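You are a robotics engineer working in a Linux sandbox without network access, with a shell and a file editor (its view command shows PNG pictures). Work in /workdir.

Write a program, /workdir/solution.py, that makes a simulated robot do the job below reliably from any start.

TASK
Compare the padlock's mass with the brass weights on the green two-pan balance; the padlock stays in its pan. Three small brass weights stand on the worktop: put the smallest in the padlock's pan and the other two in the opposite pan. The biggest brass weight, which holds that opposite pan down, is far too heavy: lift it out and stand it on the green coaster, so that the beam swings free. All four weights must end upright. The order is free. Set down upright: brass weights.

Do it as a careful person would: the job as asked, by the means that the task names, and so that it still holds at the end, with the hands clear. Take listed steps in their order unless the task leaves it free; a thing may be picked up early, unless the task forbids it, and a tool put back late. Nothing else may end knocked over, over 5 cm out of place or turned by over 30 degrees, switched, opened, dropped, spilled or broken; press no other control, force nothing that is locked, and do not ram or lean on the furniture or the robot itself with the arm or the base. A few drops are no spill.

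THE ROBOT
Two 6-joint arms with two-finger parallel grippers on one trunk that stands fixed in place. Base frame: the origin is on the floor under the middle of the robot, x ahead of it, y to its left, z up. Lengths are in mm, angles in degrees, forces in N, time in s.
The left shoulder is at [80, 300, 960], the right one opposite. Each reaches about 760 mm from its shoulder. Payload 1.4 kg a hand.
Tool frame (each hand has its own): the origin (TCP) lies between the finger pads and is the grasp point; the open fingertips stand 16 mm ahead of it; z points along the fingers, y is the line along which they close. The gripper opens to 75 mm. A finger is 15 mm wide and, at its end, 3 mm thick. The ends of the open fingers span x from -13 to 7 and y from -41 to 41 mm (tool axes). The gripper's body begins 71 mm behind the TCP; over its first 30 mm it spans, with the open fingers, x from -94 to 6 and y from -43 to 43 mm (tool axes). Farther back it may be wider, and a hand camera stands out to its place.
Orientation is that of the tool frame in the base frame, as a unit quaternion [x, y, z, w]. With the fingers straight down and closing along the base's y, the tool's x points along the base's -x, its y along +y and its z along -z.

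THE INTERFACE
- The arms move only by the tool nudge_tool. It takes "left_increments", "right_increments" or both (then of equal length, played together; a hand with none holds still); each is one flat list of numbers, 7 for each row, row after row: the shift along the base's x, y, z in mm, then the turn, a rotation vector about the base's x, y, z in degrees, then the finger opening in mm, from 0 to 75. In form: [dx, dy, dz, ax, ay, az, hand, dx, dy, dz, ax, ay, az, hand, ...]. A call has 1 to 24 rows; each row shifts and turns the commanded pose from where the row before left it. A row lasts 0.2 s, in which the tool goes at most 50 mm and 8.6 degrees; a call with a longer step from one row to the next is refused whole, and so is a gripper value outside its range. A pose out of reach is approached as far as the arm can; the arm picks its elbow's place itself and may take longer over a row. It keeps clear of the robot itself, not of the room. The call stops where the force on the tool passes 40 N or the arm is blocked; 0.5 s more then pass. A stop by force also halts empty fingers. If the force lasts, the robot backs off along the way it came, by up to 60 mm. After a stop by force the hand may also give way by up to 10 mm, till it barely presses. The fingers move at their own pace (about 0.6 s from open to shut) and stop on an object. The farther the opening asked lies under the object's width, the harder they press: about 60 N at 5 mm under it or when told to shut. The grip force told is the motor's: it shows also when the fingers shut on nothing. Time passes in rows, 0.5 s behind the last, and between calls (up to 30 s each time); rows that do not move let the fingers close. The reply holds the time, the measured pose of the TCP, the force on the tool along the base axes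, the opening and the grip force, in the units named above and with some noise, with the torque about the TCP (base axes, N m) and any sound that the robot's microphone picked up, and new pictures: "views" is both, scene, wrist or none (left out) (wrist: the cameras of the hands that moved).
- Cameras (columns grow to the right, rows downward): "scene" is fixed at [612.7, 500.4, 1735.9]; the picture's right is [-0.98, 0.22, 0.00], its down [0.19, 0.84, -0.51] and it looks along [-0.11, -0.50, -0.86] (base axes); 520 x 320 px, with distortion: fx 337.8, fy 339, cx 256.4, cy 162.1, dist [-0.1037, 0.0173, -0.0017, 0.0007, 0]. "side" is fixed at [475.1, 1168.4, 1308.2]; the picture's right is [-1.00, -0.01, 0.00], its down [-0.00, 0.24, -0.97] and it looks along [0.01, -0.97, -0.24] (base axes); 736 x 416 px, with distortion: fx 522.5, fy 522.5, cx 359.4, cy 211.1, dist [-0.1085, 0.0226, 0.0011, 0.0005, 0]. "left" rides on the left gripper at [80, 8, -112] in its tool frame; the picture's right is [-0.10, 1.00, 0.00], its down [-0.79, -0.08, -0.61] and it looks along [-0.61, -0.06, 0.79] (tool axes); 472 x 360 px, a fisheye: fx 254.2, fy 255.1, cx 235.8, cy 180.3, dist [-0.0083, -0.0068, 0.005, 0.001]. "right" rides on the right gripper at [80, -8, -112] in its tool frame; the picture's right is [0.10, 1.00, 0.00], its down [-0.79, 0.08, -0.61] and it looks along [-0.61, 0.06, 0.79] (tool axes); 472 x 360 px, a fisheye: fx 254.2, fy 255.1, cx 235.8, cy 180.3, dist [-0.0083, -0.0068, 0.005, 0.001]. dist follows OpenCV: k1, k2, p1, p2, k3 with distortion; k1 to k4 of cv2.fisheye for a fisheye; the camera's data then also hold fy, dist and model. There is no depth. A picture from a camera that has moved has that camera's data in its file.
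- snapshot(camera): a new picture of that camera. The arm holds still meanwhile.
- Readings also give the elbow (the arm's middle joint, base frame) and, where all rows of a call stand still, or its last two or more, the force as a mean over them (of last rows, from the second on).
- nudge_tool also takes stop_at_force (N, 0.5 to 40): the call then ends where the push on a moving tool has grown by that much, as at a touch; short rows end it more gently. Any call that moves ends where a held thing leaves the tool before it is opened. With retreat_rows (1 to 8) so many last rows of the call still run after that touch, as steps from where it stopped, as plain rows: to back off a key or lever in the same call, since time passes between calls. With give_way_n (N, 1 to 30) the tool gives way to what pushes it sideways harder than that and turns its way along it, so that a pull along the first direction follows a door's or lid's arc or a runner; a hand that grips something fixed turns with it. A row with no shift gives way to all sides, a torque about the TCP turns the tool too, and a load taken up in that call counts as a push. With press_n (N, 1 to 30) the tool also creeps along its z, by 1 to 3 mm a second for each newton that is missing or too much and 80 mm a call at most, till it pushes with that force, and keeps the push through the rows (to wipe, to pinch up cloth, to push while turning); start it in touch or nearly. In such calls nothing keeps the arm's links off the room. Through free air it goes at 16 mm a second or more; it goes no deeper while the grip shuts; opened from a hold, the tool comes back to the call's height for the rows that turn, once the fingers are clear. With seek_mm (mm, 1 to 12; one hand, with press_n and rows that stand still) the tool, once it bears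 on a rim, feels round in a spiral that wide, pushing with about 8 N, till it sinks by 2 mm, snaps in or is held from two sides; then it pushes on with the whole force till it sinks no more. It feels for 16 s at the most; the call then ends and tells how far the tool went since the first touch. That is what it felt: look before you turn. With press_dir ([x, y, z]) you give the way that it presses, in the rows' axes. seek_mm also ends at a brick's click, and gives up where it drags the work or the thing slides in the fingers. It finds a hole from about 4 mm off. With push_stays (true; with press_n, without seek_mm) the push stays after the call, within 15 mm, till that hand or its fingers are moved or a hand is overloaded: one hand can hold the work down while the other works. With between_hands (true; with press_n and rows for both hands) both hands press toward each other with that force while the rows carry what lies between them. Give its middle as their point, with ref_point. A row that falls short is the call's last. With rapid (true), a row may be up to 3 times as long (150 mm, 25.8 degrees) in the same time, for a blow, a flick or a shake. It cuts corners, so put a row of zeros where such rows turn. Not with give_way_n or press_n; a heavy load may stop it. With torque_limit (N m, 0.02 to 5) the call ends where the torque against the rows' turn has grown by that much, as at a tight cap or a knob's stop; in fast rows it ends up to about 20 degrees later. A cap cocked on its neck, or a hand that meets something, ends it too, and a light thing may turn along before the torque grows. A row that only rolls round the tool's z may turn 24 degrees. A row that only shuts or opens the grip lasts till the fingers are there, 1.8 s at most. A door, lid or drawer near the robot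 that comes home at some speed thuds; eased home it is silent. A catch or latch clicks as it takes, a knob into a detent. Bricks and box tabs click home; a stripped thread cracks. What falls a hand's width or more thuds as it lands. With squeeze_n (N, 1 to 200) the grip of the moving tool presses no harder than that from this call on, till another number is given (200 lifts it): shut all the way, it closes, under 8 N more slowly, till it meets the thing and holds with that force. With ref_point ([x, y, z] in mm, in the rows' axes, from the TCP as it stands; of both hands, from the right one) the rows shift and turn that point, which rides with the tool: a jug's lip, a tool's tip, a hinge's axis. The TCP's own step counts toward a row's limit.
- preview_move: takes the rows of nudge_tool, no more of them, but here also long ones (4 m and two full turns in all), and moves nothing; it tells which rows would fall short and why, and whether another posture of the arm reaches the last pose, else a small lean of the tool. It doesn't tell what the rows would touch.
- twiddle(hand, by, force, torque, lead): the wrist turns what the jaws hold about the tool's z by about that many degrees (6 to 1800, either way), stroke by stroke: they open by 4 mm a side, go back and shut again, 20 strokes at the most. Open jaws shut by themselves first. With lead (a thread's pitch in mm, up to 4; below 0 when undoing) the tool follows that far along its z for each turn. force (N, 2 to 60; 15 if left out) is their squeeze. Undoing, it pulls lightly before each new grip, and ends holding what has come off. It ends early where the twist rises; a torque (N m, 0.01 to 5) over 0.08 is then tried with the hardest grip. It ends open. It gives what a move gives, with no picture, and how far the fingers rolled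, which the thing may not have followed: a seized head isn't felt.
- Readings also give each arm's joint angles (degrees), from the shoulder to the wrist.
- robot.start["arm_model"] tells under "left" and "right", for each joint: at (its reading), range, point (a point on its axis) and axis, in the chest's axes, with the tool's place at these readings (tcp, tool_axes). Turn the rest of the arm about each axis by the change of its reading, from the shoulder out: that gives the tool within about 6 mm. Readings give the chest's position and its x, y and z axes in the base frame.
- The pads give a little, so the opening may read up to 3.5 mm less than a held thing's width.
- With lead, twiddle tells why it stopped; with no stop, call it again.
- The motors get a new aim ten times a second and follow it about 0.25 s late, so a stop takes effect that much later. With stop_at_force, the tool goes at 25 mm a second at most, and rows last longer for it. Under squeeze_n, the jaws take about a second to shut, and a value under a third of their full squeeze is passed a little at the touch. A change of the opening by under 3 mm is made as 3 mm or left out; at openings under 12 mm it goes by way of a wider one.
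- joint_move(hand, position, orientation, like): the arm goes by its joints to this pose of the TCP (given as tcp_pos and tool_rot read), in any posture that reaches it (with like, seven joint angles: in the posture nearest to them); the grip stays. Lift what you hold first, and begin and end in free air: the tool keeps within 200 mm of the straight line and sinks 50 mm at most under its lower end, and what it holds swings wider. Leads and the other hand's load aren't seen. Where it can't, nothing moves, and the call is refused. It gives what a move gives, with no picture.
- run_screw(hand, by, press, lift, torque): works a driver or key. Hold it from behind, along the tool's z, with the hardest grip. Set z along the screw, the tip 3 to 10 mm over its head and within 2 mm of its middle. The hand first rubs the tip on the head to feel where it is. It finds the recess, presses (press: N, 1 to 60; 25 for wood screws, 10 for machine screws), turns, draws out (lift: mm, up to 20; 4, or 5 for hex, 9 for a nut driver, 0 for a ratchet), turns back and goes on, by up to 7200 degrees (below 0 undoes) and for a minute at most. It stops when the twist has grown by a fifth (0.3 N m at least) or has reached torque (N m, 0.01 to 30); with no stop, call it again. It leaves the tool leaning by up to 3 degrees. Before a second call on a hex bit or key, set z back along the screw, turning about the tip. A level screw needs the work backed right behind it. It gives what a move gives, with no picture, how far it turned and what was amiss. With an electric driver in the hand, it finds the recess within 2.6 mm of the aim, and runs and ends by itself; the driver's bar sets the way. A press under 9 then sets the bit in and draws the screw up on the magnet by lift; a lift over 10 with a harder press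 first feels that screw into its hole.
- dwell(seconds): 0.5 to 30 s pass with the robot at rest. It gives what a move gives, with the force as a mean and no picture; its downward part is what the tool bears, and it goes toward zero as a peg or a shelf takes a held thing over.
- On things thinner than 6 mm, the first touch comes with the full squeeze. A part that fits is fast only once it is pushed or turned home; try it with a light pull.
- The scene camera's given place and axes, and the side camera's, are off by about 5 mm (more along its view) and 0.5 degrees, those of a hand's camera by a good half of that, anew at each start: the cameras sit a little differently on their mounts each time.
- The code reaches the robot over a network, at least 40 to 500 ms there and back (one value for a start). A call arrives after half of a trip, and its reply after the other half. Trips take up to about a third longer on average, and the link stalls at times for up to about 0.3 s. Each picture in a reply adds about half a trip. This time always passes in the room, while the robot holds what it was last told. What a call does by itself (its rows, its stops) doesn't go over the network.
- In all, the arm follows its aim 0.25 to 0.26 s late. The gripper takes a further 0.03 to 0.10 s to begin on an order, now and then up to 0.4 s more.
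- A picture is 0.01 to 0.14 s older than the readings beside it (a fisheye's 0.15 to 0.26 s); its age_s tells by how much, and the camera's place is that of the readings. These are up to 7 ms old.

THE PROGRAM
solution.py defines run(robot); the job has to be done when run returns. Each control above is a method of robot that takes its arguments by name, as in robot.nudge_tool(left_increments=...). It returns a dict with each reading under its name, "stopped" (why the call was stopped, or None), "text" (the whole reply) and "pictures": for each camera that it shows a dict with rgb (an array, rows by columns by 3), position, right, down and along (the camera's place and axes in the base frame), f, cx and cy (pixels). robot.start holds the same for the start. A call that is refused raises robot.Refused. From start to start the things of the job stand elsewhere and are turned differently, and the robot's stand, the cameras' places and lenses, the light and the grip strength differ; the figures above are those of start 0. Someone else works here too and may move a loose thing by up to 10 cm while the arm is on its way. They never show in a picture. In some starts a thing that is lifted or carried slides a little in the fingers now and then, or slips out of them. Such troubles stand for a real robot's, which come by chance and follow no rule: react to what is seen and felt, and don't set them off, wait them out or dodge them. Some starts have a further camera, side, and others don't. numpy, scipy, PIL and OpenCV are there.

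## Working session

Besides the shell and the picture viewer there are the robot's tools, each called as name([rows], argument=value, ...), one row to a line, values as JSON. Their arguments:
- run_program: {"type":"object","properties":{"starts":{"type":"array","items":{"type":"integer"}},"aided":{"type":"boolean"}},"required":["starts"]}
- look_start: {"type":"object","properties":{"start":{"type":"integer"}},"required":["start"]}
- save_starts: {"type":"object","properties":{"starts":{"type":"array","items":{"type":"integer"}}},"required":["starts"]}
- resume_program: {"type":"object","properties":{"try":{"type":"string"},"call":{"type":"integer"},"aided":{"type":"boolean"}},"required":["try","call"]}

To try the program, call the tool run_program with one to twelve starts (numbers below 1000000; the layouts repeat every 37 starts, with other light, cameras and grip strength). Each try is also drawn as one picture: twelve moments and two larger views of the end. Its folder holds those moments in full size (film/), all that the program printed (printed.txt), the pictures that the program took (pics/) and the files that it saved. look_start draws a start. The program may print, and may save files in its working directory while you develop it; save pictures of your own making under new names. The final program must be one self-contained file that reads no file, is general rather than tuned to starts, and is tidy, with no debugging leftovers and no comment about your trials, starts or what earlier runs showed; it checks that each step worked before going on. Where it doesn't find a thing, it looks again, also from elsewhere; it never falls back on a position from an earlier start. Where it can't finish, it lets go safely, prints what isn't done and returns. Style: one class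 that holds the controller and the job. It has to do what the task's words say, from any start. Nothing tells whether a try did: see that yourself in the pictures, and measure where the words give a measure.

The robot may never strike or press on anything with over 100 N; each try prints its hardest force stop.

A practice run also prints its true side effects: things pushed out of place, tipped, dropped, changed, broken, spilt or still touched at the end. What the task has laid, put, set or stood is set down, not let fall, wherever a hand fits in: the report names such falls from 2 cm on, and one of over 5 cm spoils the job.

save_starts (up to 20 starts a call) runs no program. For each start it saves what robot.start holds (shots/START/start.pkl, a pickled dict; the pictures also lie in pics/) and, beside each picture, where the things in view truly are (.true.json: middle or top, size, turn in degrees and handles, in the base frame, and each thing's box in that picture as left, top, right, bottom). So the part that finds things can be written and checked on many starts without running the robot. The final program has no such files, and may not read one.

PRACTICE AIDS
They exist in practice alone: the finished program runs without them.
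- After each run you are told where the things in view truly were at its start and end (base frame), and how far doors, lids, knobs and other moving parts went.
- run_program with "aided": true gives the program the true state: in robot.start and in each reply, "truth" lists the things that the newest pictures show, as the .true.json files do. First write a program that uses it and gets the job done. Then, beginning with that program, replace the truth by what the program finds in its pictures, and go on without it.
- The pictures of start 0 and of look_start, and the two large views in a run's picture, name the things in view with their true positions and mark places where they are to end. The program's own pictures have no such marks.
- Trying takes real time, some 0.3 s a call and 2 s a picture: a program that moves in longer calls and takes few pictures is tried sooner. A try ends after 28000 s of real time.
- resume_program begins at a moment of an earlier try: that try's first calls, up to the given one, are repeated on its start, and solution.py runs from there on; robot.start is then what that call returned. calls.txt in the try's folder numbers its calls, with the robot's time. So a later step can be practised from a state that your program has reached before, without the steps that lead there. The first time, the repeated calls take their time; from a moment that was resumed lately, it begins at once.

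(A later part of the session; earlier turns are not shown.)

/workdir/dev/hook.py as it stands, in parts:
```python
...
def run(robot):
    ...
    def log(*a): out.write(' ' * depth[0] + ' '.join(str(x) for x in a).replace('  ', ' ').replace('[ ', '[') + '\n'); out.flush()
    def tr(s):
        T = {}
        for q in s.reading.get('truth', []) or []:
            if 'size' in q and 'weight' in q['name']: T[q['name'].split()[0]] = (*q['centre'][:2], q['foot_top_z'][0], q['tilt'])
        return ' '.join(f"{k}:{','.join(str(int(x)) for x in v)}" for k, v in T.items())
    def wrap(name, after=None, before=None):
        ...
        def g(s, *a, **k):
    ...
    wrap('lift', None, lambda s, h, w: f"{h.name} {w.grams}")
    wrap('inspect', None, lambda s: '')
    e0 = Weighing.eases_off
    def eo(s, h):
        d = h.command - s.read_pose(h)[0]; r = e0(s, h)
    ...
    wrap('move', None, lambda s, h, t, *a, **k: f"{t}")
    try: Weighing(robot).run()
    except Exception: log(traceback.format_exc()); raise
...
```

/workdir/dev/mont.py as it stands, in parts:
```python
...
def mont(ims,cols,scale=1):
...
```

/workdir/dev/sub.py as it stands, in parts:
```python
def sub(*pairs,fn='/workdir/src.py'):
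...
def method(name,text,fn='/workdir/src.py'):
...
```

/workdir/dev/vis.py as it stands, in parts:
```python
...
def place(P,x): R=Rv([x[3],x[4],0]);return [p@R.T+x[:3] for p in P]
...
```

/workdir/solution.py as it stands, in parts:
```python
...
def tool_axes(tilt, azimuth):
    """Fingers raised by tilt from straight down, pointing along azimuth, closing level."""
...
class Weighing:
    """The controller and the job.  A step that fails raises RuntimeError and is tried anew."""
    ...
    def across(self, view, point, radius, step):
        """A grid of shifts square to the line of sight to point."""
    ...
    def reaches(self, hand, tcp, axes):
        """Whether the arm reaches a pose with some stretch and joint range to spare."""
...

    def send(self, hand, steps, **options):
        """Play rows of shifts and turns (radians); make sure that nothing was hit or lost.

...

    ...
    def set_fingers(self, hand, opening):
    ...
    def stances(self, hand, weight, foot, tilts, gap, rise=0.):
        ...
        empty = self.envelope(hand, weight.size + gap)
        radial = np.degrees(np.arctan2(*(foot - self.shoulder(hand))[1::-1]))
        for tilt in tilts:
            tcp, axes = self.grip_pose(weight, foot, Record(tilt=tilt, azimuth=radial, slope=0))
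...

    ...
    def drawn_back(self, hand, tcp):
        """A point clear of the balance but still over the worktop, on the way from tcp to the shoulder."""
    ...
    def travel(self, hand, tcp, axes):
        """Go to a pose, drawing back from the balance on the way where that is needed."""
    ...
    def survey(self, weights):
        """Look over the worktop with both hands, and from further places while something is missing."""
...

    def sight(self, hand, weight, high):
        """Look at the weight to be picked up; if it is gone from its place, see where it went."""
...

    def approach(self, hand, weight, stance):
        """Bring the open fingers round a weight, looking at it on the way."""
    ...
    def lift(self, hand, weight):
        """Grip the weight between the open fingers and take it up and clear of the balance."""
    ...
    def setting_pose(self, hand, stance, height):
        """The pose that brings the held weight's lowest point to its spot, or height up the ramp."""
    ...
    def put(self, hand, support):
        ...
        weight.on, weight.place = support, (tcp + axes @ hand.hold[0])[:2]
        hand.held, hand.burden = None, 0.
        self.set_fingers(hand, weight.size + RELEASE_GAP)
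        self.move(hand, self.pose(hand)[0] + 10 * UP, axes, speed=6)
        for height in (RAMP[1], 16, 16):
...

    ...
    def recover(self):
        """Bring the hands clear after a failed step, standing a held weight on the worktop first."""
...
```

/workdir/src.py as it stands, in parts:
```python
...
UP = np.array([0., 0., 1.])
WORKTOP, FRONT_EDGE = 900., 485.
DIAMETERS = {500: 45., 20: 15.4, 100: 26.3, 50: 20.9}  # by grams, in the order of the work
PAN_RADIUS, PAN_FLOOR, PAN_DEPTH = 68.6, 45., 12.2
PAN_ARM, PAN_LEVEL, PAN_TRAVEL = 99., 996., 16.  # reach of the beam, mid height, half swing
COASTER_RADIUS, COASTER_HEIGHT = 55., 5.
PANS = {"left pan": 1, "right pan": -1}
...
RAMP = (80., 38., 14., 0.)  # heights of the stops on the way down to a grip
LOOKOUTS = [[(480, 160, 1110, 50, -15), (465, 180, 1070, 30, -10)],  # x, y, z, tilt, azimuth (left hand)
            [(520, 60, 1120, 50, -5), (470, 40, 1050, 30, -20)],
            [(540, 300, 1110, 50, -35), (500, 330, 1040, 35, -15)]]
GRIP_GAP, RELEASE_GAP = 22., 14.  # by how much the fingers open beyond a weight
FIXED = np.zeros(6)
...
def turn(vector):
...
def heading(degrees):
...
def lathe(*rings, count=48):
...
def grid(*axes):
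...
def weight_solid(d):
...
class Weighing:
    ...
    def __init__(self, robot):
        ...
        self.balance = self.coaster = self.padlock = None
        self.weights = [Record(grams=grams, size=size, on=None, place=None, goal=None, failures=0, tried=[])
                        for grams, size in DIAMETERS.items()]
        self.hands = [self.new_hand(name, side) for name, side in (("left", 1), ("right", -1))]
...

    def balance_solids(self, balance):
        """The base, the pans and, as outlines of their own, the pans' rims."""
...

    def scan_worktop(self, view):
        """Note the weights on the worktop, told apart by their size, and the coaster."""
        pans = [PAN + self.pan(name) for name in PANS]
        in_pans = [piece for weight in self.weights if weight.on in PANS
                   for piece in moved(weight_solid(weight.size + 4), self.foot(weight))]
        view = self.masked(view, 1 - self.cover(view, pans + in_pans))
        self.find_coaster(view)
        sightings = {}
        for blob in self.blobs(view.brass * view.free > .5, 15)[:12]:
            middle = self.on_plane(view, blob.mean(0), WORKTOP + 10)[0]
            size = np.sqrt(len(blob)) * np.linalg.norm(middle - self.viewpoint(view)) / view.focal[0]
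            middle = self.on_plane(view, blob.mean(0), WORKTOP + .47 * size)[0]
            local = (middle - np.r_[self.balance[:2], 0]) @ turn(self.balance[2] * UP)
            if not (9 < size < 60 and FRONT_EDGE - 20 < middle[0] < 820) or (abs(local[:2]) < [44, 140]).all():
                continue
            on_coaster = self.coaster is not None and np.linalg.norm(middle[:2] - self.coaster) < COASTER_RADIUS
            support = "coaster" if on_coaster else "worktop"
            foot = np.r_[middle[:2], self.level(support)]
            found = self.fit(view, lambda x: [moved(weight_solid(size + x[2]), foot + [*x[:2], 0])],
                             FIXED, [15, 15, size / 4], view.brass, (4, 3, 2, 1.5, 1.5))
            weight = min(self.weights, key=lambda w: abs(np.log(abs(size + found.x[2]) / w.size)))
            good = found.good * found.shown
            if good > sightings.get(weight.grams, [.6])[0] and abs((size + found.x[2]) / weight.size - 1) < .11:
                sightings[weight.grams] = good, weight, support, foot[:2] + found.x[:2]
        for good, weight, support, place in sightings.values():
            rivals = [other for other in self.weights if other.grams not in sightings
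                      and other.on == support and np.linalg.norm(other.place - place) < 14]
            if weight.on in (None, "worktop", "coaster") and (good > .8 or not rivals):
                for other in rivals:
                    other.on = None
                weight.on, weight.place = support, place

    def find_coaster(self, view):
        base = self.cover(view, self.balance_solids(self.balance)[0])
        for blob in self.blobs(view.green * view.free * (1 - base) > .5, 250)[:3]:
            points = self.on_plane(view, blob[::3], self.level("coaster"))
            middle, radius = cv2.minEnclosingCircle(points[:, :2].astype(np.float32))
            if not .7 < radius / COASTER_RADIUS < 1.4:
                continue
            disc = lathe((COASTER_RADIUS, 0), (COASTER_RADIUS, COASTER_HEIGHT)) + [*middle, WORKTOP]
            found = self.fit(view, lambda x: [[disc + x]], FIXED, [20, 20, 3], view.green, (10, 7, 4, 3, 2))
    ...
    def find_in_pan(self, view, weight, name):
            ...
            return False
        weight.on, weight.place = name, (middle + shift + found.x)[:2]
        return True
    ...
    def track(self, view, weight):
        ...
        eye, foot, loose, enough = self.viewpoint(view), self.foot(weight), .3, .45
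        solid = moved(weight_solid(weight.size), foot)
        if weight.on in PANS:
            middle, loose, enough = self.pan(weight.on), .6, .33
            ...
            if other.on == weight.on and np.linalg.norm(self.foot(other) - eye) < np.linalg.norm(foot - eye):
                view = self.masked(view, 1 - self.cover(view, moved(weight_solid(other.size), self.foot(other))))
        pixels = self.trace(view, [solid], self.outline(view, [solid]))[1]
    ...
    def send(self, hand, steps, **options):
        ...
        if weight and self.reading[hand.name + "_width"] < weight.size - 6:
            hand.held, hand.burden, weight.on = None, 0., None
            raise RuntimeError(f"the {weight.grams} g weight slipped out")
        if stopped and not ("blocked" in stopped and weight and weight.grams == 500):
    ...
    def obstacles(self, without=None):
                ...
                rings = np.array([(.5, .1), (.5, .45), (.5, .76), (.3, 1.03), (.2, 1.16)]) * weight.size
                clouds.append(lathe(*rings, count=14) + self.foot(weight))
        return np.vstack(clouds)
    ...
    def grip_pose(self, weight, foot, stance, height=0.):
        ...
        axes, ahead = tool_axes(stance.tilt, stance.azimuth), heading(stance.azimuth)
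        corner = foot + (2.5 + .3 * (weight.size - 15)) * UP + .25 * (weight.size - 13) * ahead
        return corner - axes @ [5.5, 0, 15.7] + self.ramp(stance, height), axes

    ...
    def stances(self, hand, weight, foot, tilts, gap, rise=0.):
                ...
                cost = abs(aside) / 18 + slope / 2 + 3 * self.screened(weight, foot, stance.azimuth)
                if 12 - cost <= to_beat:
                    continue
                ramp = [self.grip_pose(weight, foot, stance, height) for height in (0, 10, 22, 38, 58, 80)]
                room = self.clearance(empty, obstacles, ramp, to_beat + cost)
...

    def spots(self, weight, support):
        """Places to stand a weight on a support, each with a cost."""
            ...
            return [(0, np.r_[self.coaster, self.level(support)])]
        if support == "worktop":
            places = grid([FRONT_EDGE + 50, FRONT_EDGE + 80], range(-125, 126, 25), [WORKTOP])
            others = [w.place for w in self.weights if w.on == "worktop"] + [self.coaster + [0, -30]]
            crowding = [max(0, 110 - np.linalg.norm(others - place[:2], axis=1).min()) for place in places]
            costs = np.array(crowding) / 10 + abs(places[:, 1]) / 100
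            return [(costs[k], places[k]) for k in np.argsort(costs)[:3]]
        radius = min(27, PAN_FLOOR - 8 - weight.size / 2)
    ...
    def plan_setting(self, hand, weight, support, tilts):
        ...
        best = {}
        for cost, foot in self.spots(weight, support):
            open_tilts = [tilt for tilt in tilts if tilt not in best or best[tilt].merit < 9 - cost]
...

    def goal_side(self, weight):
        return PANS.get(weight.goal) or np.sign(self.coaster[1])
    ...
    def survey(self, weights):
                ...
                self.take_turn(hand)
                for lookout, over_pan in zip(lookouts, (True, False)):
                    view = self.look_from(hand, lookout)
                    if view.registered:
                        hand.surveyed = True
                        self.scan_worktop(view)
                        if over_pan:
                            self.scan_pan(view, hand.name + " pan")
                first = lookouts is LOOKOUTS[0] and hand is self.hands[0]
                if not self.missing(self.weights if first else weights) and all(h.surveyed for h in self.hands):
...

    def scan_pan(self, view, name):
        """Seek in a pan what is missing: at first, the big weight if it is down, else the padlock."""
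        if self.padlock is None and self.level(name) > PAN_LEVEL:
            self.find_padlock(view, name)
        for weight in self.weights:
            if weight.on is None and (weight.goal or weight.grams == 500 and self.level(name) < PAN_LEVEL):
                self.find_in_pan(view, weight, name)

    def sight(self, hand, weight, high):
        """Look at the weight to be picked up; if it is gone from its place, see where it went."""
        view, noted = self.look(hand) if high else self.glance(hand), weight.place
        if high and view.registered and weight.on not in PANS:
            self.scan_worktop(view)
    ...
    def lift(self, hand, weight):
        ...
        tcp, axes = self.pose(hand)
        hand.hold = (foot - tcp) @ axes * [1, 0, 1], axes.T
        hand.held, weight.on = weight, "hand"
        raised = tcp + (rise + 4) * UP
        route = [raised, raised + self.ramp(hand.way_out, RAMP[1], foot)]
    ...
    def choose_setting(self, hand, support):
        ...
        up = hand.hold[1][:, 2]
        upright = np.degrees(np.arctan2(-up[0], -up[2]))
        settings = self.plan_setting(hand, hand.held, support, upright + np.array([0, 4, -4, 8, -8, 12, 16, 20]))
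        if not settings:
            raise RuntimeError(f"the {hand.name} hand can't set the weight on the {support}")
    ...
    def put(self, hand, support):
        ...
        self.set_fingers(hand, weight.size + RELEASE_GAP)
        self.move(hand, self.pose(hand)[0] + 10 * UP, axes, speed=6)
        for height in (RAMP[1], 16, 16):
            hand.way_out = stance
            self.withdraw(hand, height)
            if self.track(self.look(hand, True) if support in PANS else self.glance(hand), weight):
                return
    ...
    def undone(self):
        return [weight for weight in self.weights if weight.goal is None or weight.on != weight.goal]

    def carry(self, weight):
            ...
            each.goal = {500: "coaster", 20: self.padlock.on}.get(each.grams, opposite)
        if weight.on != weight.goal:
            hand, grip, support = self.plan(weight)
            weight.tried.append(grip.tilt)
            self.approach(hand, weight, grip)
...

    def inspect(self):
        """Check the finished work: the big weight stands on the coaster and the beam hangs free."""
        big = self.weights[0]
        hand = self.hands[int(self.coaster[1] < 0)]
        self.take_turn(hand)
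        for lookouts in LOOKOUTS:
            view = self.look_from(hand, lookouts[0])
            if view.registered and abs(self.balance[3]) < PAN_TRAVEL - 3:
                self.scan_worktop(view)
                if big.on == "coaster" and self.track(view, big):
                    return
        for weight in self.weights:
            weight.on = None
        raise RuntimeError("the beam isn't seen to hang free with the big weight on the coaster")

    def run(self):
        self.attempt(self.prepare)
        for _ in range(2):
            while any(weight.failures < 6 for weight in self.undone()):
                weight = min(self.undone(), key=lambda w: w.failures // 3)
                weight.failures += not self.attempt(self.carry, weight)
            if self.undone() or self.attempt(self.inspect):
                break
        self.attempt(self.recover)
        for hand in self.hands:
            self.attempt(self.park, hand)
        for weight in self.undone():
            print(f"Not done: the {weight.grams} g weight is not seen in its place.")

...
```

```bash
cd /workdir && cat dev/sub.py && python3 - <<'E'
import sys; sys.path.insert(0,'dev')
from sub import *
sub("""GRIP_GAP, RELEASE_GAP =""","""LYING = (90, 126)  # how far a fallen weight leans: on its side, or resting on its knob
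TILT_RANGE = (16, 84)  # of the fingers, at the front of the worktop
GRIP_GAP, RELEASE_GAP =""")
sub("""        self.weights = [Record(grams=grams, size=size, on=None, place=None, goal=None, failures=0, tried=[])
                        for grams, size in DIAMETERS.items()]""",
"""        self.weights = [Record(grams=grams, size=size, on=None, place=None, lean=0, bearing=0, goal=None,
                               aloft=grams == 500, turns=0, tried=[]) for grams, size in DIAMETERS.items()]""")
sub("""    def balance_solids(self, balance):""","""    def frame(self, weight):
        \"\"\"The middle of a weight's base and its axes; one that leans has its knob toward its bearing.\"\"\"
        axes = turn(np.radians(weight.bearing) * UP) @ turn([0, np.radians(weight.lean), 0])
        lowest = (np.vstack(weight_solid(weight.size)) @ axes[2]).min()
        return self.foot(weight) - .38 * weight.size * axes[:, 2] * [1, 1, 0] - lowest * UP, axes

    def solid(self, weight, **changes):
        weight = Record(**{**vars(weight), **changes})
        return moved(weight_solid(weight.size), *self.frame(weight))

    def balance_solids(self, balance):""")
method("scan_worktop",'''    def scan_worktop(self, view):
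        """Note the weights on the worktop, told apart by their size, and the coaster."""
        pans = [PAN + self.pan(name) for name in PANS]
        in_pans = [piece for weight in self.weights if weight.on in PANS
                   for piece in self.solid(weight, size=weight.size + 4)]
        view = self.masked(view, 1 - self.cover(view, pans + in_pans))
        self.find_coaster(view)
        sightings = {}
        for blob in self.blobs(view.brass * view.free > .5, 15)[:12]:
            for weight, good, state in self.explain(view, blob):
                if good > sightings.get(weight.grams, [.6])[0]:
                    sightings[weight.grams] = good, weight, state
        for good, weight, state in sightings.values():
            rivals = [other for other in self.weights if other.grams not in sightings
                      and other.on == state["on"] and np.linalg.norm(other.place - state["place"]) < 14]
            if weight.on in (None, "worktop", "coaster") and (good > .8 or not rivals):
                for other in rivals:
                    other.on = None
                vars(weight).update(state)

    def explain(self, view, blob):
        """The weight, if any, that best explains a brass patch, with how well and in what state."""
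        middle = self.on_plane(view, blob.mean(0), WORKTOP + 10)[0]
        size = np.sqrt(len(blob)) * np.linalg.norm(middle - self.viewpoint(view)) / view.focal[0]
        middle = self.on_plane(view, blob.mean(0), WORKTOP + .47 * size)[0]
        local = (middle - np.r_[self.balance[:2], 0]) @ turn(self.balance[2] * UP)
        if not (9 < size < 60 and FRONT_EDGE - 20 < middle[0] < 820) or (abs(local[:2]) < [44, 140]).all():
            return []
        on_coaster = self.coaster is not None and np.linalg.norm(middle[:2] - self.coaster) < COASTER_RADIUS
        support = "coaster" if on_coaster else "worktop"
        foot = np.r_[middle[:2], self.level(support)]
        found = self.fit(view, lambda x: [moved(weight_solid(size + x[2]), foot + [*x[:2], 0])],
                         FIXED, [15, 15, size / 4], view.brass, (4, 3, 2, 1.5, 1.5))
        weight = min(self.weights, key=lambda w: abs(np.log(abs(size + found.x[2]) / w.size)))
        options, good = [], found.good * found.shown
        if abs((size + found.x[2]) / weight.size - 1) < .11:
            options.append((weight, good, dict(on=support, place=foot[:2] + found.x[:2], lean=0)))
        for weight in self.weights:
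            if weight.goal and (weight.on is None or weight.lean) and .7 < size / weight.size < 1.3:
                shifts = grid(np.arange(-9, 10, 1.5), np.arange(-9, 10, 1.5), [0])
                good, state = self.fit_lying(view, weight, support, foot[:2], shifts, .3)
                options.append((weight, good - .08, state))
        return sorted(options, key=lambda option: option[1])[-1:]

    def fit_lying(self, view, weight, support, place, shifts, loose):
        """How well a fallen weight fits near place, and the state in which it does so best."""
        starts, best = [], (0, None)
        for lean, bearing in product(LYING, range(0, 360, 20)):
            solid = self.solid(weight, on=support, place=place, lean=lean, bearing=bearing)
            shift, score = self.search(view, [solid], view.brass, shifts, loose)
            starts.append((score, lean, np.r_[place + shift[:2], bearing]))
        for _, lean, start in sorted(starts, key=lambda s: -s[0])[:5]:

            def state(x):
                return dict(on=support, place=start[:2] + x[:2], lean=lean, bearing=start[2] + x[2])

            found = self.fit(view, lambda x: [moved(self.solid(weight, **state(x)), x[3] * UP)],
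                             FIXED, [6, 6, 15, 3], view.brass, (3, 2, 1.5, 1.5), loose)
            if found.good * found.shown > best[0]:
                best = found.good * found.shown, state(found.x)
        return best
''')
sub("""        weight.on, weight.place = name, (middle + shift + found.x)[:2]""","""        weight.on, weight.place, weight.lean = name, (middle + shift + found.x)[:2], 0""")
sub("""        solid = moved(weight_solid(weight.size), foot)
        if weight.on in PANS:""","""        solid = self.solid(weight)
        if weight.on in PANS:""")
sub("self.cover(view, moved(weight_solid(other.size), self.foot(other))))","self.cover(view, self.solid(other)))")
sub("""            hand.held, hand.burden, weight.on = None, 0., None
""","""            hand.held, hand.burden, weight.on, weight.place = None, 0., None, self.pose(hand)[0][:2]
""")
sub("""                clouds.append(lathe(*rings, count=14) + self.foot(weight))""","""                clouds += moved([lathe(*rings, count=14)], *self.frame(weight))""")
sub("""        corner = foot + (2.5 + .3 * (weight.size - 15)) * UP + .25 * (weight.size - 13) * ahead
""","""        beyond = .25 * (weight.size - 13) - max(0, 40 - stance.tilt) / 6
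        corner = foot + (2.5 + .3 * (weight.size - 15)) * UP + beyond * ahead
""")
sub("""                if 12 - cost <= to_beat:
                    continue
""","""                if weight.lean and weight.on != "hand":
                    cost += (abs((stance.azimuth - weight.bearing + 90) % 180 - 90) / 9) ** 2
                if 12 - cost <= to_beat:
                    continue
""")
sub("""    def spots(self, weight, support):""","""    def spots(self, hand, weight, support):""")
sub("""        if support == "worktop":
            places = grid([FRONT_EDGE + 50, FRONT_EDGE + 80], range(-125, 126, 25), [WORKTOP])
            others = [w.place for w in self.weights if w.on == "worktop"] + [self.coaster + [0, -30]]
            crowding = [max(0, 110 - np.linalg.norm(others - place[:2], axis=1).min()) for place in places]
            costs = np.array(crowding) / 10 + abs(places[:, 1]) / 100
""","""        if support == "worktop":  # where both hands reach; to be righted, where this one reaches best
            places = grid([FRONT_EDGE + 50, FRONT_EDGE + 80], range(-125, 126, 25), [WORKTOP])
            costs = abs(places[:, 1]) / 100
            if weight.lean:
                places = places + [-5, self.shoulder(hand)[1], 0]
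            others = [w.place for w in self.weights if w.on == "worktop"] + [self.coaster + [0, 30 * k] for k in (-1, 1)]
            costs += [max(0, 11 - np.linalg.norm(others - place[:2], axis=1).min() / 10) for place in places]
""")
sub("in self.spots(weight, support):","in self.spots(hand, weight, support):")
sub("""    def goal_side(self, weight):""",'''    def plan_righting(self, weight):
        """The hand and grip that can turn a fallen weight farthest toward upright."""
        options = []
        for hand in self.hands:
            for grip in self.plan_grip(hand, weight, range(TILT_RANGE[0], TILT_RANGE[1], 4)).values():
                upright = grip.tilt + weight.lean * np.sign(heading(grip.azimuth) @ heading(weight.bearing))
                lean = abs(upright - np.clip(upright, *TILT_RANGE))
                blind = max(0, grip.tilt - 56) / 4
                stale = sum(abs(tilt - grip.tilt) < 6 for tilt in weight.tried)
                options.append((grip.merit - blind - stale - np.clip(lean, 24, 44) / 2, hand, grip, "worktop"))
        if not options:
            raise RuntimeError(f"neither hand can pick up the fallen {weight.grams} g weight")
        return max(options, key=lambda option: option[0])[1:]

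    def goal_side(self, weight):''')
sub("""                for lookout, over_pan in zip(lookouts, (True, False)):
                    view = self.look_from(hand, lookout)
                    if view.registered:
                        hand.surveyed = True
                        self.scan_worktop(view)
                        if over_pan:
                            self.scan_pan(view, hand.name + " pan")
""","""                views = [self.look_from(hand, lookout) for lookout in lookouts]
                for view in views:
                    if view.registered:
                        hand.surveyed = True
                        self.scan_worktop(view)
                if views[0].registered:
                    self.scan_pan(views[0], hand.name + " pan")
""")
method("scan_pan",'''    def scan_pan(self, view, name):
        """Seek in a pan what may be there: at first, the big weight if it is down, else the padlock."""
        if self.padlock is None and self.level(name) > PAN_LEVEL:
            self.find_padlock(view, name)
        for weight in self.weights:
            if weight.place is None:
                near = self.level(name) < PAN_LEVEL
            else:
                near = np.linalg.norm(weight.place - self.pan(name)[:2]) < 2 * PAN_RADIUS
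            if weight.on is None and weight.aloft and near:
                self.find_in_pan(view, weight, name)
''')
sub("""        hand.hold = (foot - tcp) @ axes * [1, 0, 1], axes.T
        hand.held, weight.on = weight, "hand"
""","""        azimuth = hand.way_out.azimuth
        weight.bearing = azimuth + 180 * (heading(azimuth) @ heading(weight.bearing) < 0)
        base, weight_axes = self.frame(weight)
        hand.hold = (base - tcp) @ axes * [1, 0, 1], axes.T @ weight_axes
        hand.held, weight.on, weight.aloft = weight, "hand", True
""")
sub("""        upright = np.degrees(np.arctan2(-up[0], -up[2]))
        settings = self.plan_setting(hand, hand.held, support, upright + np.array([0, 4, -4, 8, -8, 12, 16, 20]))
""","""        upright = np.clip((np.degrees(np.arctan2(-up[0], -up[2])) + 130) % 360 - 130, *TILT_RANGE)
        tilts = np.unique(np.clip(upright + np.array([0, 4, -4, 8, -8, 12, 16, 20]), *TILT_RANGE))
        settings = self.plan_setting(hand, hand.held, support, tilts)
""")
sub("""        self.move(hand, self.pose(hand)[0] + 10 * UP, axes, speed=6)
        for height in""","""        self.move(hand, self.pose(hand)[0] + 10 * UP, axes, speed=6)
        if weight.lean:  # it is left to settle, and is then sought anew
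            weight.on = None
            return self.withdraw(hand, RAMP[0])
        for height in""")
sub("""        if weight.on != weight.goal:
            hand, grip, support = self.plan(weight)
""","""        if weight.on != weight.goal or weight.lean:
            hand, grip, support = self.plan_righting(weight) if weight.lean else self.plan(weight)
""")
sub("""if weight.goal is None or weight.on != weight.goal]""","""if weight.on is None or weight.on != weight.goal or weight.lean]""")
method("inspect",'''    def inspect(self):
        """Look over the finished work: a level beam vouches for the pans, else each weight must be seen."""
        unseen = list(self.weights)
        for hand in self.hands:
            self.take_turn(hand)
            for lookout in LOOKOUTS[0]:
                view = self.look_from(hand, lookout)
                if view.registered:
                    level = abs(self.balance[3]) < PAN_TRAVEL / 2
                    self.scan_worktop(view)
                    unseen = [weight for weight in unseen if weight.on
                              and not (level and weight.on in PANS or self.track(view, weight))]
                if not unseen:
                    return
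        for weight in unseen:
            weight.on = None
''')
method("run",'''    def run(self):
        self.attempt(self.prepare)
        while any(weight.turns < 12 for weight in self.undone()):
            weight = min(self.undone(), key=lambda w: w.turns // 4)
            weight.turns += 1
            if self.attempt(self.carry, weight) and not self.undone():
                self.attempt(self.inspect)
        self.attempt(self.recover)
        for hand in self.hands:
            self.attempt(self.park, hand)
        for weight in self.undone():
            print(f"Not done: the {weight.grams} g weight is not seen standing in its place.")
''')
E
tail -22 src.py; cat > dev/t1.py <<'E'
import sys,time;sys.path.insert(0,'dev');from lk import *
D=load('021_start68');ims=[]
for n in (139,141,145):
    j,h=state(D,n)
    for w in j.weights: w.lean=0;w.bearing=0
    w=j.weights[2];w.on=None
    v=j.look(h);t=time.time()
    f=j.explain
    def ex(*a):
        r=f(*a)
        if r: print('   ',r[0][0].grams,round(r[0][1],2),r[0][2])
        return r
    j.explain=ex
    j.scan_worktop(v);print(n,w.on,w.place,w.lean,w.bearing,time.time()-t)
    c=j.project(v,j.foot(w)+[0,0,12]);c=[471,359]-c
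    ims.append(pic(j,v,[j.solid(w)],5,(max(0,c[0]-35),c[1]-35,max(0,c[0]-35)+70,c[1]+35)))
cv2.imwrite('dev/m.png',mont(ims,3))
r=j.plan_righting(w);print(r[0].name,r[1])
E
python3 dev/t1.py
```

```text
def sub(*pairs,fn='/workdir/src.py'):
    s=open(fn).read()
    for a,b in zip(pairs[::2],pairs[1::2]):
        assert s.count(a)==1,(s.count(a),a)
        s=s.replace(a,b)
    open(fn,'w').write(s)
def method(name,text,fn='/workdir/src.py'):
    import re
    s=open(fn).read()
    m=re.search(r'(    @staticmethod\n)?    def '+name+r'\(.*?\n(?=\n    (def|@static|# ---)|\n\ndef )',s,re.S)
    open(fn,'w').write(s[:m.start()]+text.strip('\n')+'\n'+s[m.end():])
                              and not (level and weight.on in PANS or self.track(view, weight))]
                if not unseen:
                    return
        for weight in unseen:
            weight.on = None

    def run(self):
        self.attempt(self.prepare)
        while any(weight.turns < 12 for weight in self.undone()):
            weight = min(self.undone(), key=lambda w: w.turns // 4)
            weight.turns += 1
            if self.attempt(self.carry, weight) and not self.undone():
                self.attempt(self.inspect)
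        self.attempt(self.recover)
        for hand in self.hands:
            self.attempt(self.park, hand)
        for weight in self.undone():
            print(f"Not done: the {weight.grams} g weight is not seen standing in its place.")


def run(robot):
    Weighing(robot).run()
    500 0.18 {'on': 'coaster', 'place': array([597.6, 208.9]), 'lean': 0}
    50 1.0 {'on': 'worktop', 'place': array([535.8, -82.9]), 'lean': 0}
    100 0.79 {'on': 'worktop', 'place': array([ 580.9, -395.1]), 'lean': 90, 'bearing': np.float64(284.997987207268)}
139 worktop [ 580.9 -395.1] 90 284.997987207268 0.40510034561157227
    500 0.7 {'on': 'coaster', 'place': array([580.1, 208.6]), 'lean': 0}
    50 0.97 {'on': 'worktop', 'place': array([535.8, -82.3]), 'lean': 0}
    100 0.83 {'on': 'worktop', 'place': array([ 579.9, -391.5]), 'lean': 90, 'bearing': np.float64(114.29238740547987)}
141 worktop [ 579.9 -391.5] 90 114.29238740547987 0.41500329971313477
    100 0.68 {'on': 'worktop', 'place': array([ 578.5, -393. ]), 'lean': 126, 'bearing': np.float64(107.25231724269938)}
145 worktop [ 578.5 -393. ] 126 107.25231724269938 0.2478771209716797
right namespace(tilt=40, azimuth=np.float64(-65.19126694602163), slope=0.5, merit=np.float64(7.989513334408057))
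```

View /workdir/dev/m.png

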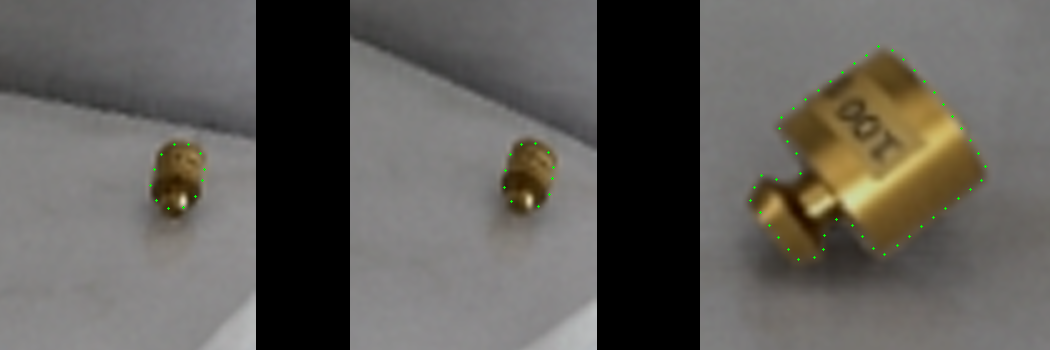

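```bash
cd /workdir && python3 - <<'E'
import sys; sys.path.insert(0,'dev')
from sub import *
sub("aloft=grams == 500, turns=0","aloft=grams == 500, fell=False, turns=0")
sub("""        in_pans = [piece for weight in self.weights if weight.on in PANS
                   for piece in self.solid(weight, size=weight.size + 4)]
        view = self.masked(view, 1 - self.cover(view, pans + in_pans))
""","""        others = [piece for weight in self.weights if weight.on in PANS or self.lies(weight)
                  for piece in self.solid(weight, size=weight.size + 6)]
        view = self.masked(view, 1 - self.cover(view, pans + others))
""")
sub("""    def frame(self, weight):""","""    @staticmethod
    def lies(weight):
        return weight.lean > 0 and weight.on not in (None, "hand")

    def frame(self, weight):""")
sub("if weight.lean and weight.on != \"hand\":","if self.lies(weight):")
sub("""            if weight.goal and (weight.on is None or weight.lean) and .7 < size / weight.size < 1.3:
                shifts = grid(np.arange(-9, 10, 1.5), np.arange(-9, 10, 1.5), [0])
                good, state = self.fit_lying(view, weight, support, foot[:2], shifts, .3)
                options.append((weight, good - .08, state))
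""","""            if weight.goal and weight.on is None and good < .85 and .7 < size / weight.size < 1.3:
                options.append((weight, *self.fit_rest([view], weight, support, foot[:2], 6)))
""")
sub("""    def fit_lying(self, view, weight, support, place, shifts, loose):""","""    def fit_rest(self):""")
method("fit_rest",'''    def fit_rest(self, views, weight, support, place, radius):
        """The way of resting near place that fits a weight best in all views, and how well."""
        tries, best = [], (0, None)
        for lean, bearing in [(0, 0), *product(LYING, range(0, 360, 15))]:
            state = dict(on=support, place=place, lean=lean, bearing=bearing, fell=True)
            solid = self.solid(weight, **state)
            finds = [self.search(view, [solid], view.brass, self.across(view, solid[0][0], radius, 1.2), .3)
                     for view in views]
            tries.append((sum(score for _, score in finds), state, solid, [shift for shift, _ in finds]))
        for _, state, solid, shifts in sorted(tries, key=lambda t: -t[0])[:6]:
            fits = [self.fit(view, lambda x: [moved(solid, shift + x)], FIXED, [4, 4, 4], view.brass,
                             (3, 2, 1.5), .6) for view, shift in zip(views, shifts)]
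            good = np.mean([found.good * found.shown for found in fits])
            if good > best[0]:
                best = good, dict(state, place=place + (shifts[-1] + fits[-1].x)[:2])
        return best
''')
sub("""        weight.on, weight.place, weight.lean = name, (middle + shift + found.x)[:2], 0""",
"""        vars(weight).update(on=name, place=(middle + shift + found.x)[:2], lean=0, fell=False)""")
sub("""            hand.held, hand.burden, weight.on, weight.place = None, 0., None, self.pose(hand)[0][:2]
""","""            hand.held, hand.burden = None, 0.
            vars(weight).update(on=None, place=self.pose(hand)[0][:2], fell=True)
""")
sub("""    def sight(self, hand, weight, high):""",'''    def examine(self, weight):
        """Tell from two close views how a weight that fell has come to rest."""
        foot = self.foot(weight)
        hand = min(self.hands, key=lambda h: np.linalg.norm(foot - self.shoulder(h)))
        self.take_turn(hand)
        self.set_fingers(hand, 75)
        views = []
        for aside, height in ((-30, 80), (30, 110)):
            tcp = self.drawn_back(hand, foot + height * UP)
            self.travel(hand, tcp, tool_axes(40, self.radial(hand, foot) + aside))
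            views.append(self.look(hand))
        good, state = self.fit_rest(views, weight, weight.on, weight.place, 18)
        if good < .5:
            weight.on = None
            raise RuntimeError(f"it isn't clear how the {weight.grams} g weight has landed")
        vars(weight).update(state, fell=False)

    def sight(self, hand, weight, high):''')
sub("""        radial = np.degrees(np.arctan2(*(foot - self.shoulder(hand))[1::-1]))
""","""        radial = self.radial(hand, foot)
""")
sub("""    def send(self, hand, steps, **options):""","""    def radial(self, hand, point):
        return np.degrees(np.arctan2(*(point - self.shoulder(hand))[1::-1]))

    def send(self, hand, steps, **options):""")
sub("""            weight.on = None
            return self.withdraw(hand, RAMP[0])""","""            weight.fell = True
            return self.withdraw(hand, RAMP[0])""")
sub("it is left to settle, and is then sought anew","it is left to settle, and is then examined")
sub("""        if weight.on != weight.goal or weight.lean:
""","""        if weight.fell:
            self.examine(weight)
        if weight.on != weight.goal or weight.lean:
""")
sub("""if weight.on is None or weight.on != weight.goal or weight.lean]""","""
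                if weight.on is None or weight.on != weight.goal or weight.lean or weight.fell]""")
sub("for weight in self.weights \n","for weight in self.weights\n")
E
cat >> dev/hook.py <<'E'
E
python3 - <<'E'
import sys; sys.path.insert(0,'/workdir/dev')
from sub import *
fn='/workdir/dev/hook.py'
sub("""    wrap('inspect', None, lambda s: '')""","""    wrap('inspect', None, lambda s: '')
    wrap('examine', lambda s, r, g, w: f"{g[-12:]} {w.place} lean{w.lean} b{w.bearing}", lambda s, w: w.grams)
    wrap('plan_righting', lambda s, r, g, w: f"{w.grams} {r[0].name} {st(r[1])}")""",fn=fn)
sub("""    try: Weighing(robot).run()""","""    try: globals().get('experiment', Weighing.run)(Weighing(robot))""",fn=fn)
E
cat > dev/exp_tip.py <<'E'


def experiment(s):
    rng = np.random.default_rng(int(abs(s.reading['left_tcp_pos'][0] * 1000 + s.reading['right_tcp_pos'][1] * 77)))
    s.attempt(s.prepare); s.survey(s.weights)
    for w in s.weights: w.goal = "worktop"
    for cycle, w in enumerate([s.weights[k] for k in (2, 1, 3, 2, 3, 1)]):
        # lay it down somewhere
        hand = s.hands[int(w.place[1] < s.balance[1])]
        try:
            s.recover()
            if w.on is None: s.survey([w])
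            grips = s.plan_grip(hand, w, [32, 36, 40, 44, 48]); g = min(grips.values(), key=lambda g: g.tilt - 2 * g.merit)
            s.approach(hand, w, g); s.lift(hand, w)
            for _ in range(99):
                place = np.array([rng.uniform(540, 585), rng.uniform(-330, -20) if hand.side < 0 else rng.uniform(-20, 100)])
                st = Record(tilt=84, azimuth=s.radial(hand, np.r_[place, 900]) + rng.uniform(-55, 55), slope=.5, place=place, on='worktop')
                st.tilt = min(88, g.tilt + 60)
                if all(np.linalg.norm(o.place - place) > 75 for o in s.weights if o.on == 'worktop') and np.linalg.norm(s.coaster - place) > 90 and s.reaches(hand, *s.setting_pose(hand, st, 30)): break
            s.travel(hand, *s.setting_pose(hand, st, 70))
            s.move(hand, *s.setting_pose(hand, st, 14), speed=10)
            s.move(hand, *s.setting_pose(hand, st, rng.uniform(3, 25)), speed=10)
            hand.held, hand.burden = None, 0.; vars(w).update(on=None, place=place, fell=True)
            s.set_fingers(hand, 60); hand.way_out = st; s.withdraw(hand, 70)
        except RuntimeError as e: print('setup', e); continue
        print('cycle', cycle, w.grams, 'call t', s.reading['t'])
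        for k in range(6):
            ok = s.attempt(s.carry, w)
            if ok and not w.lean and not w.fell: print('  stands after', k + 1); break
E
cat dev/build.sh; sh dev/build.sh; cat dev/exp_tip.py >> solution.py; python3 -c "import solution"
```

```text
cd /workdir; cat src.py dev/hook.py > solution.py; python -m py_compile solution.py
```

```bash
cd /workdir && cat > dev/exp_tip.py <<'E'


def experiment(s):
    rng = np.random.default_rng(int(abs(s.reading['left_tcp_pos'][0] * 1000 + s.reading['right_tcp_pos'][1] * 77)))
    s.attempt(s.prepare); s.survey(s.weights)
    for w in s.weights: w.goal = "worktop"
    def right(w):
        s.recover()
        if w.on is None: s.survey([w])
        if w.fell: s.examine(w)
        if w.lean:
            hand, grip, support = s.plan_righting(w); w.tried.append(grip.tilt)
            s.approach(hand, w, grip); w.tried.pop(); s.lift(hand, w); s.put(hand, support)
    for cycle, w in enumerate([s.weights[k] for k in (2, 1, 3, 2)]):
        try:
            s.recover()
            if w.on is None: s.survey([w])
            if w.lean: continue
            hand = s.hands[int(w.place[1] < s.balance[1])]
            grips = s.plan_grip(hand, w, [44, 48, 52]); g = max(grips.values(), key=lambda g: g.merit)
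            s.approach(hand, w, g); s.lift(hand, w)
            for _ in range(199):
                place = np.array([rng.uniform(545, 575), rng.uniform(-330, -20) if hand.side < 0 else rng.uniform(-20, 100), 936])
                axes = tool_axes(rng.uniform(35, 75), s.radial(hand, place) + rng.uniform(-30, 30)) @ turn([0, 0, rng.choice([-1, 1]) * rng.uniform(1.2, 1.6)])
                if all(np.linalg.norm(o.place - place[:2]) > 95 for o in s.weights if o.on == 'worktop') and np.linalg.norm(s.coaster - place[:2]) > 100 and s.reaches(hand, place + 40 * UP, axes): break
            s.travel(hand, place + [-20, 0, 45], axes)
            s.move(hand, place, axes, speed=10)
            hand.held, hand.burden = None, 0.; vars(w).update(on=None, place=place[:2], fell=True)
            s.set_fingers(hand, w.size + 14); s.move(hand, place + [-30, 0, 60], axes)
        except (RuntimeError, ValueError) as e: print('setup', e); continue
        for k in range(6):
            if s.attempt(right, w) and not w.lean and not w.fell: print(cycle, w.grams, 'stands after', k); break
E
sh dev/build.sh; cat dev/exp_tip.py >> solution.py; python3 -c "import solution"
```

```text
(no output)
```

run_program(starts=[68,70], aided=true)

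```text
start 68: the program ran to its end; ended at 337 s after 168 calls; force stops 0; side effects: weight tipped; weight tipped; picture: runs/022_start68/film.png
truly, at the start (base frame, mm): 20 g brass weight middle [606.0, 89.0, 909.0], turned 23.0 degrees; left balance pan top [680.0, 49.0, 1012.0], turned -90.0 degrees; 100 g brass weight middle [534.0, -349.0, 915.0], turned 0.0 degrees; right balance pan top [680.0, -149.0, 980.0], turned -90.0 degrees; 50 g brass weight middle [528.0, -71.0, 912.0], turned 83.0 degrees; 500 g brass weight middle [700.0, -149.0, 1006.0], turned 0.0 degrees; green coaster middle [574.0, 216.0, 902.0], turned 62.0 degrees; dishwasher start button middle [508.0, -262.0, 783.0], slid to -0.0 (shut 0.0, open 2.0); dishwasher power button middle [508.0, 76.0, 783.0], slid to -0.0 (shut 0.0, open 2.0); dishwasher program dial middle [499.0, 17.0, 789.0], turned to -0.0 degrees (shut 0.0, open 240.0); black patterned coffee saucer middle [713.0, 260.0, 908.0], turned 0.0 degrees; black patterned coffee cup middle [720.0, 263.0, 931.0], turned 19.0 degrees; right balance pan middle [680.0, -149.0, 982.0], turned to -9.0 degrees (shut -12.0, open 12.0); two-pan balance middle [680.0, -50.0, 967.0], turned -90.0 degrees; balance beam middle [680.0, -50.0, 965.0], turned to 9.0 degrees (shut -9.0, open 9.0); corner drawer middle [717.0, 492.0, 765.0], slid to 0.0 (shut 0.0, open 379.0)
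truly, at the end (base frame, mm): 20 g brass weight middle [627.0, -1.0, 907.0], turned 142.0 degrees; left balance pan top [680.0, 49.0, 1012.0], turned -90.0 degrees; 100 g brass weight middle [555.0, -255.0, 915.0], turned 67.0 degrees; right balance pan top [680.0, -149.0, 980.0], turned -90.0 degrees; 50 g brass weight middle [622.0, -89.0, 910.0], turned -11.0 degrees; 500 g brass weight middle [700.0, -149.0, 1006.0], turned 0.0 degrees; green coaster middle [574.0, 216.0, 902.0], turned 62.0 degrees; right balance pan middle [680.0, -149.0, 982.0], turned to -9.0 degrees (shut -12.0, open 12.0); dishwasher start button middle [508.0, -262.0, 783.0], slid to -0.0 (shut 0.0, open 2.0); balance beam middle [680.0, -50.0, 965.0], turned to 9.0 degrees (shut -9.0, open 9.0); two-pan balance middle [680.0, -50.0, 967.0], turned -90.0 degrees; padlock middle [695.0, 47.0, 1019.0], turned 0.0 degrees; left balance pan middle [680.0, 49.0, 1013.0], turned to -9.0 degrees (shut -12.0, open 12.0); dishwasher program dial middle [499.0, 17.0, 789.0], turned to -0.0 degrees (shut 0.0, open 240.0); black patterned coffee cup middle [720.0, 263.0, 931.0], turned 19.0 degrees; black patterned coffee saucer middle [713.0, 260.0, 908.0], turned 0.0 degrees
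truly, parts that move: dishwasher start button slides from 0 (shut) to 2 (open) mm: -0 at the start, -0 to -0 on the way, -0 at the end; dishwasher power button slides from 0 (shut) to 2 (open) mm: -0 at the start, -0 to -0 on the way, -0 at the end; dishwasher program dial turns from 0 (shut) to 240 (open) degrees: -0 at the start, -0 to -0 on the way, -0 at the end; right balance pan turns from -12 (shut) to 12 (open) degrees: -9 at the start, -9 to -9 on the way, -9 at the end; balance beam turns from -9 (shut) to 9 (open) degrees: 9 at the start, 9 to 9 on the way, 9 at the end; corner drawer slides from 0 (shut) to 379 (open) mm: 0 at the start, 0 to 0 on the way, 0 at the end; left balance pan turns from -12 (shut) to 12 (open) degrees: -9 at the start, -9 to -9 on the way, -9 at the end; coffee machine button slides from 0 (shut) to 3 (open) mm: -0 at the start, -0 to -0 on the way, -0 at the end
0 100 stands after 0
Trouble: the right hand doesn't get where it is sent.
Trouble: the right hand doesn't get where it is sent.
Trouble: the right hand doesn't get where it is sent.
Trouble: the right hand doesn't get where it is sent.
Trouble: the right hand doesn't get where it is sent.
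Trouble: the right hand doesn't get where it is sent.
Trouble: neither hand can pick up the fallen 50 g weight.
Trouble: neither hand can pick up the fallen 50 g weight.
Trouble: neither hand can pick up the fallen 50 g weight.
Trouble: neither hand can pick up the fallen 50 g weight.
Trouble: neither hand can pick up the fallen 50 g weight.
Trouble: neither hand can pick up the fallen 50 g weight.
setup the 100 g weight slipped out

start 70: the program ran to its end; ended at 489 s after 258 calls; force stops 0; side effects: none; picture: runs/022_start70/film.png
truly, at the start (base frame, mm): 20 g brass weight middle [540.0, 79.0, 909.0], turned -39.0 degrees; left balance pan top [680.0, 99.0, 1012.0], turned -90.0 degrees; 100 g brass weight middle [616.0, -224.0, 915.0], turned -135.0 degrees; right balance pan top [680.0, -99.0, 980.0], turned -90.0 degrees; 50 g brass weight middle [534.0, 11.0, 912.0], turned -129.0 degrees; 500 g brass weight middle [700.0, -99.0, 1006.0], turned 0.0 degrees; green coaster middle [561.0, 247.0, 902.0], turned -19.0 degrees; dishwasher start button middle [508.0, -212.0, 783.0], slid to -0.0 (shut 0.0, open 2.0); dishwasher power button middle [508.0, 126.0, 783.0], slid to -0.0 (shut 0.0, open 2.0); dishwasher program dial middle [499.0, 67.0, 789.0], turned to 0.0 degrees (shut 0.0, open 240.0); black patterned coffee saucer middle [713.0, 310.0, 908.0], turned 0.0 degrees; black patterned coffee cup middle [720.0, 313.0, 931.0], turned 19.0 degrees; right balance pan middle [680.0, -99.0, 982.0], turned to -9.0 degrees (shut -12.0, open 12.0); left balance pan middle [680.0, 99.0, 1013.0], turned to -9.0 degrees (shut -12.0, open 12.0); padlock middle [695.0, 96.0, 1019.0], turned 0.0 degrees; two-pan balance middle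 [680.0, 0.0, 967.0], turned -90.0 degrees
truly, at the end (base frame, mm): 20 g brass weight middle [536.0, -316.0, 909.0], turned 51.0 degrees; left balance pan top [680.0, 99.0, 1012.0], turned -90.0 degrees; 100 g brass weight middle [604.0, -126.0, 915.0], turned 163.0 degrees; right balance pan top [680.0, -99.0, 980.0], turned -90.0 degrees; 50 g brass weight middle [594.0, 45.0, 912.0], turned -165.0 degrees; 500 g brass weight middle [700.0, -99.0, 1006.0], turned 0.0 degrees; green coaster middle [561.0, 247.0, 902.0], turned -19.0 degrees; right balance pan middle [680.0, -99.0, 982.0], turned to -9.0 degrees (shut -12.0, open 12.0); balance beam middle [680.0, 0.0, 965.0], turned to 9.0 degrees (shut -9.0, open 9.0); two-pan balance middle [680.0, 0.0, 967.0], turned -90.0 degrees; dishwasher start button middle [508.0, -212.0, 783.0], slid to -0.0 (shut 0.0, open 2.0); padlock middle [695.0, 96.0, 1019.0], turned 0.0 degrees; left balance pan middle [680.0, 99.0, 1013.0], turned to -9.0 degrees (shut -12.0, open 12.0); dishwasher program dial middle [499.0, 67.0, 789.0], turned to 0.0 degrees (shut 0.0, open 240.0); dishwasher power button middle [508.0, 126.0, 783.0], slid to -0.0 (shut 0.0, open 2.0); black patterned coffee cup middle [720.0, 313.0, 931.0], turned 19.0 degrees
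truly, parts that move: dishwasher start button slides from 0 (shut) to 2 (open) mm: -0 at the start, -0 to -0 on the way, -0 at the end; dishwasher power button slides from 0 (shut) to 2 (open) mm: -0 at the start, -0 to -0 on the way, -0 at the end; dishwasher program dial turns from 0 (shut) to 240 (open) degrees: 0 at the start, 0 to 0 on the way, 0 at the end; right balance pan turns from -12 (shut) to 12 (open) degrees: -9 at the start, -9 to -9 on the way, -9 at the end; left balance pan turns from -12 (shut) to 12 (open) degrees: -9 at the start, -9 to -9 on the way, -9 at the end; balance beam turns from -9 (shut) to 9 (open) degrees: 9 at the start, 9 to 9 on the way, 9 at the end
setup the 100 g weight slipped out
Trouble: the 20 g weight is not where it was.
Trouble: the fingers don't get round the 20 g weight.
Trouble: a pose is out of the right arm's reach.
Trouble: the fingers didn't close on the 20 g weight.
2 50 stands after 0
3 100 stands after 0
```

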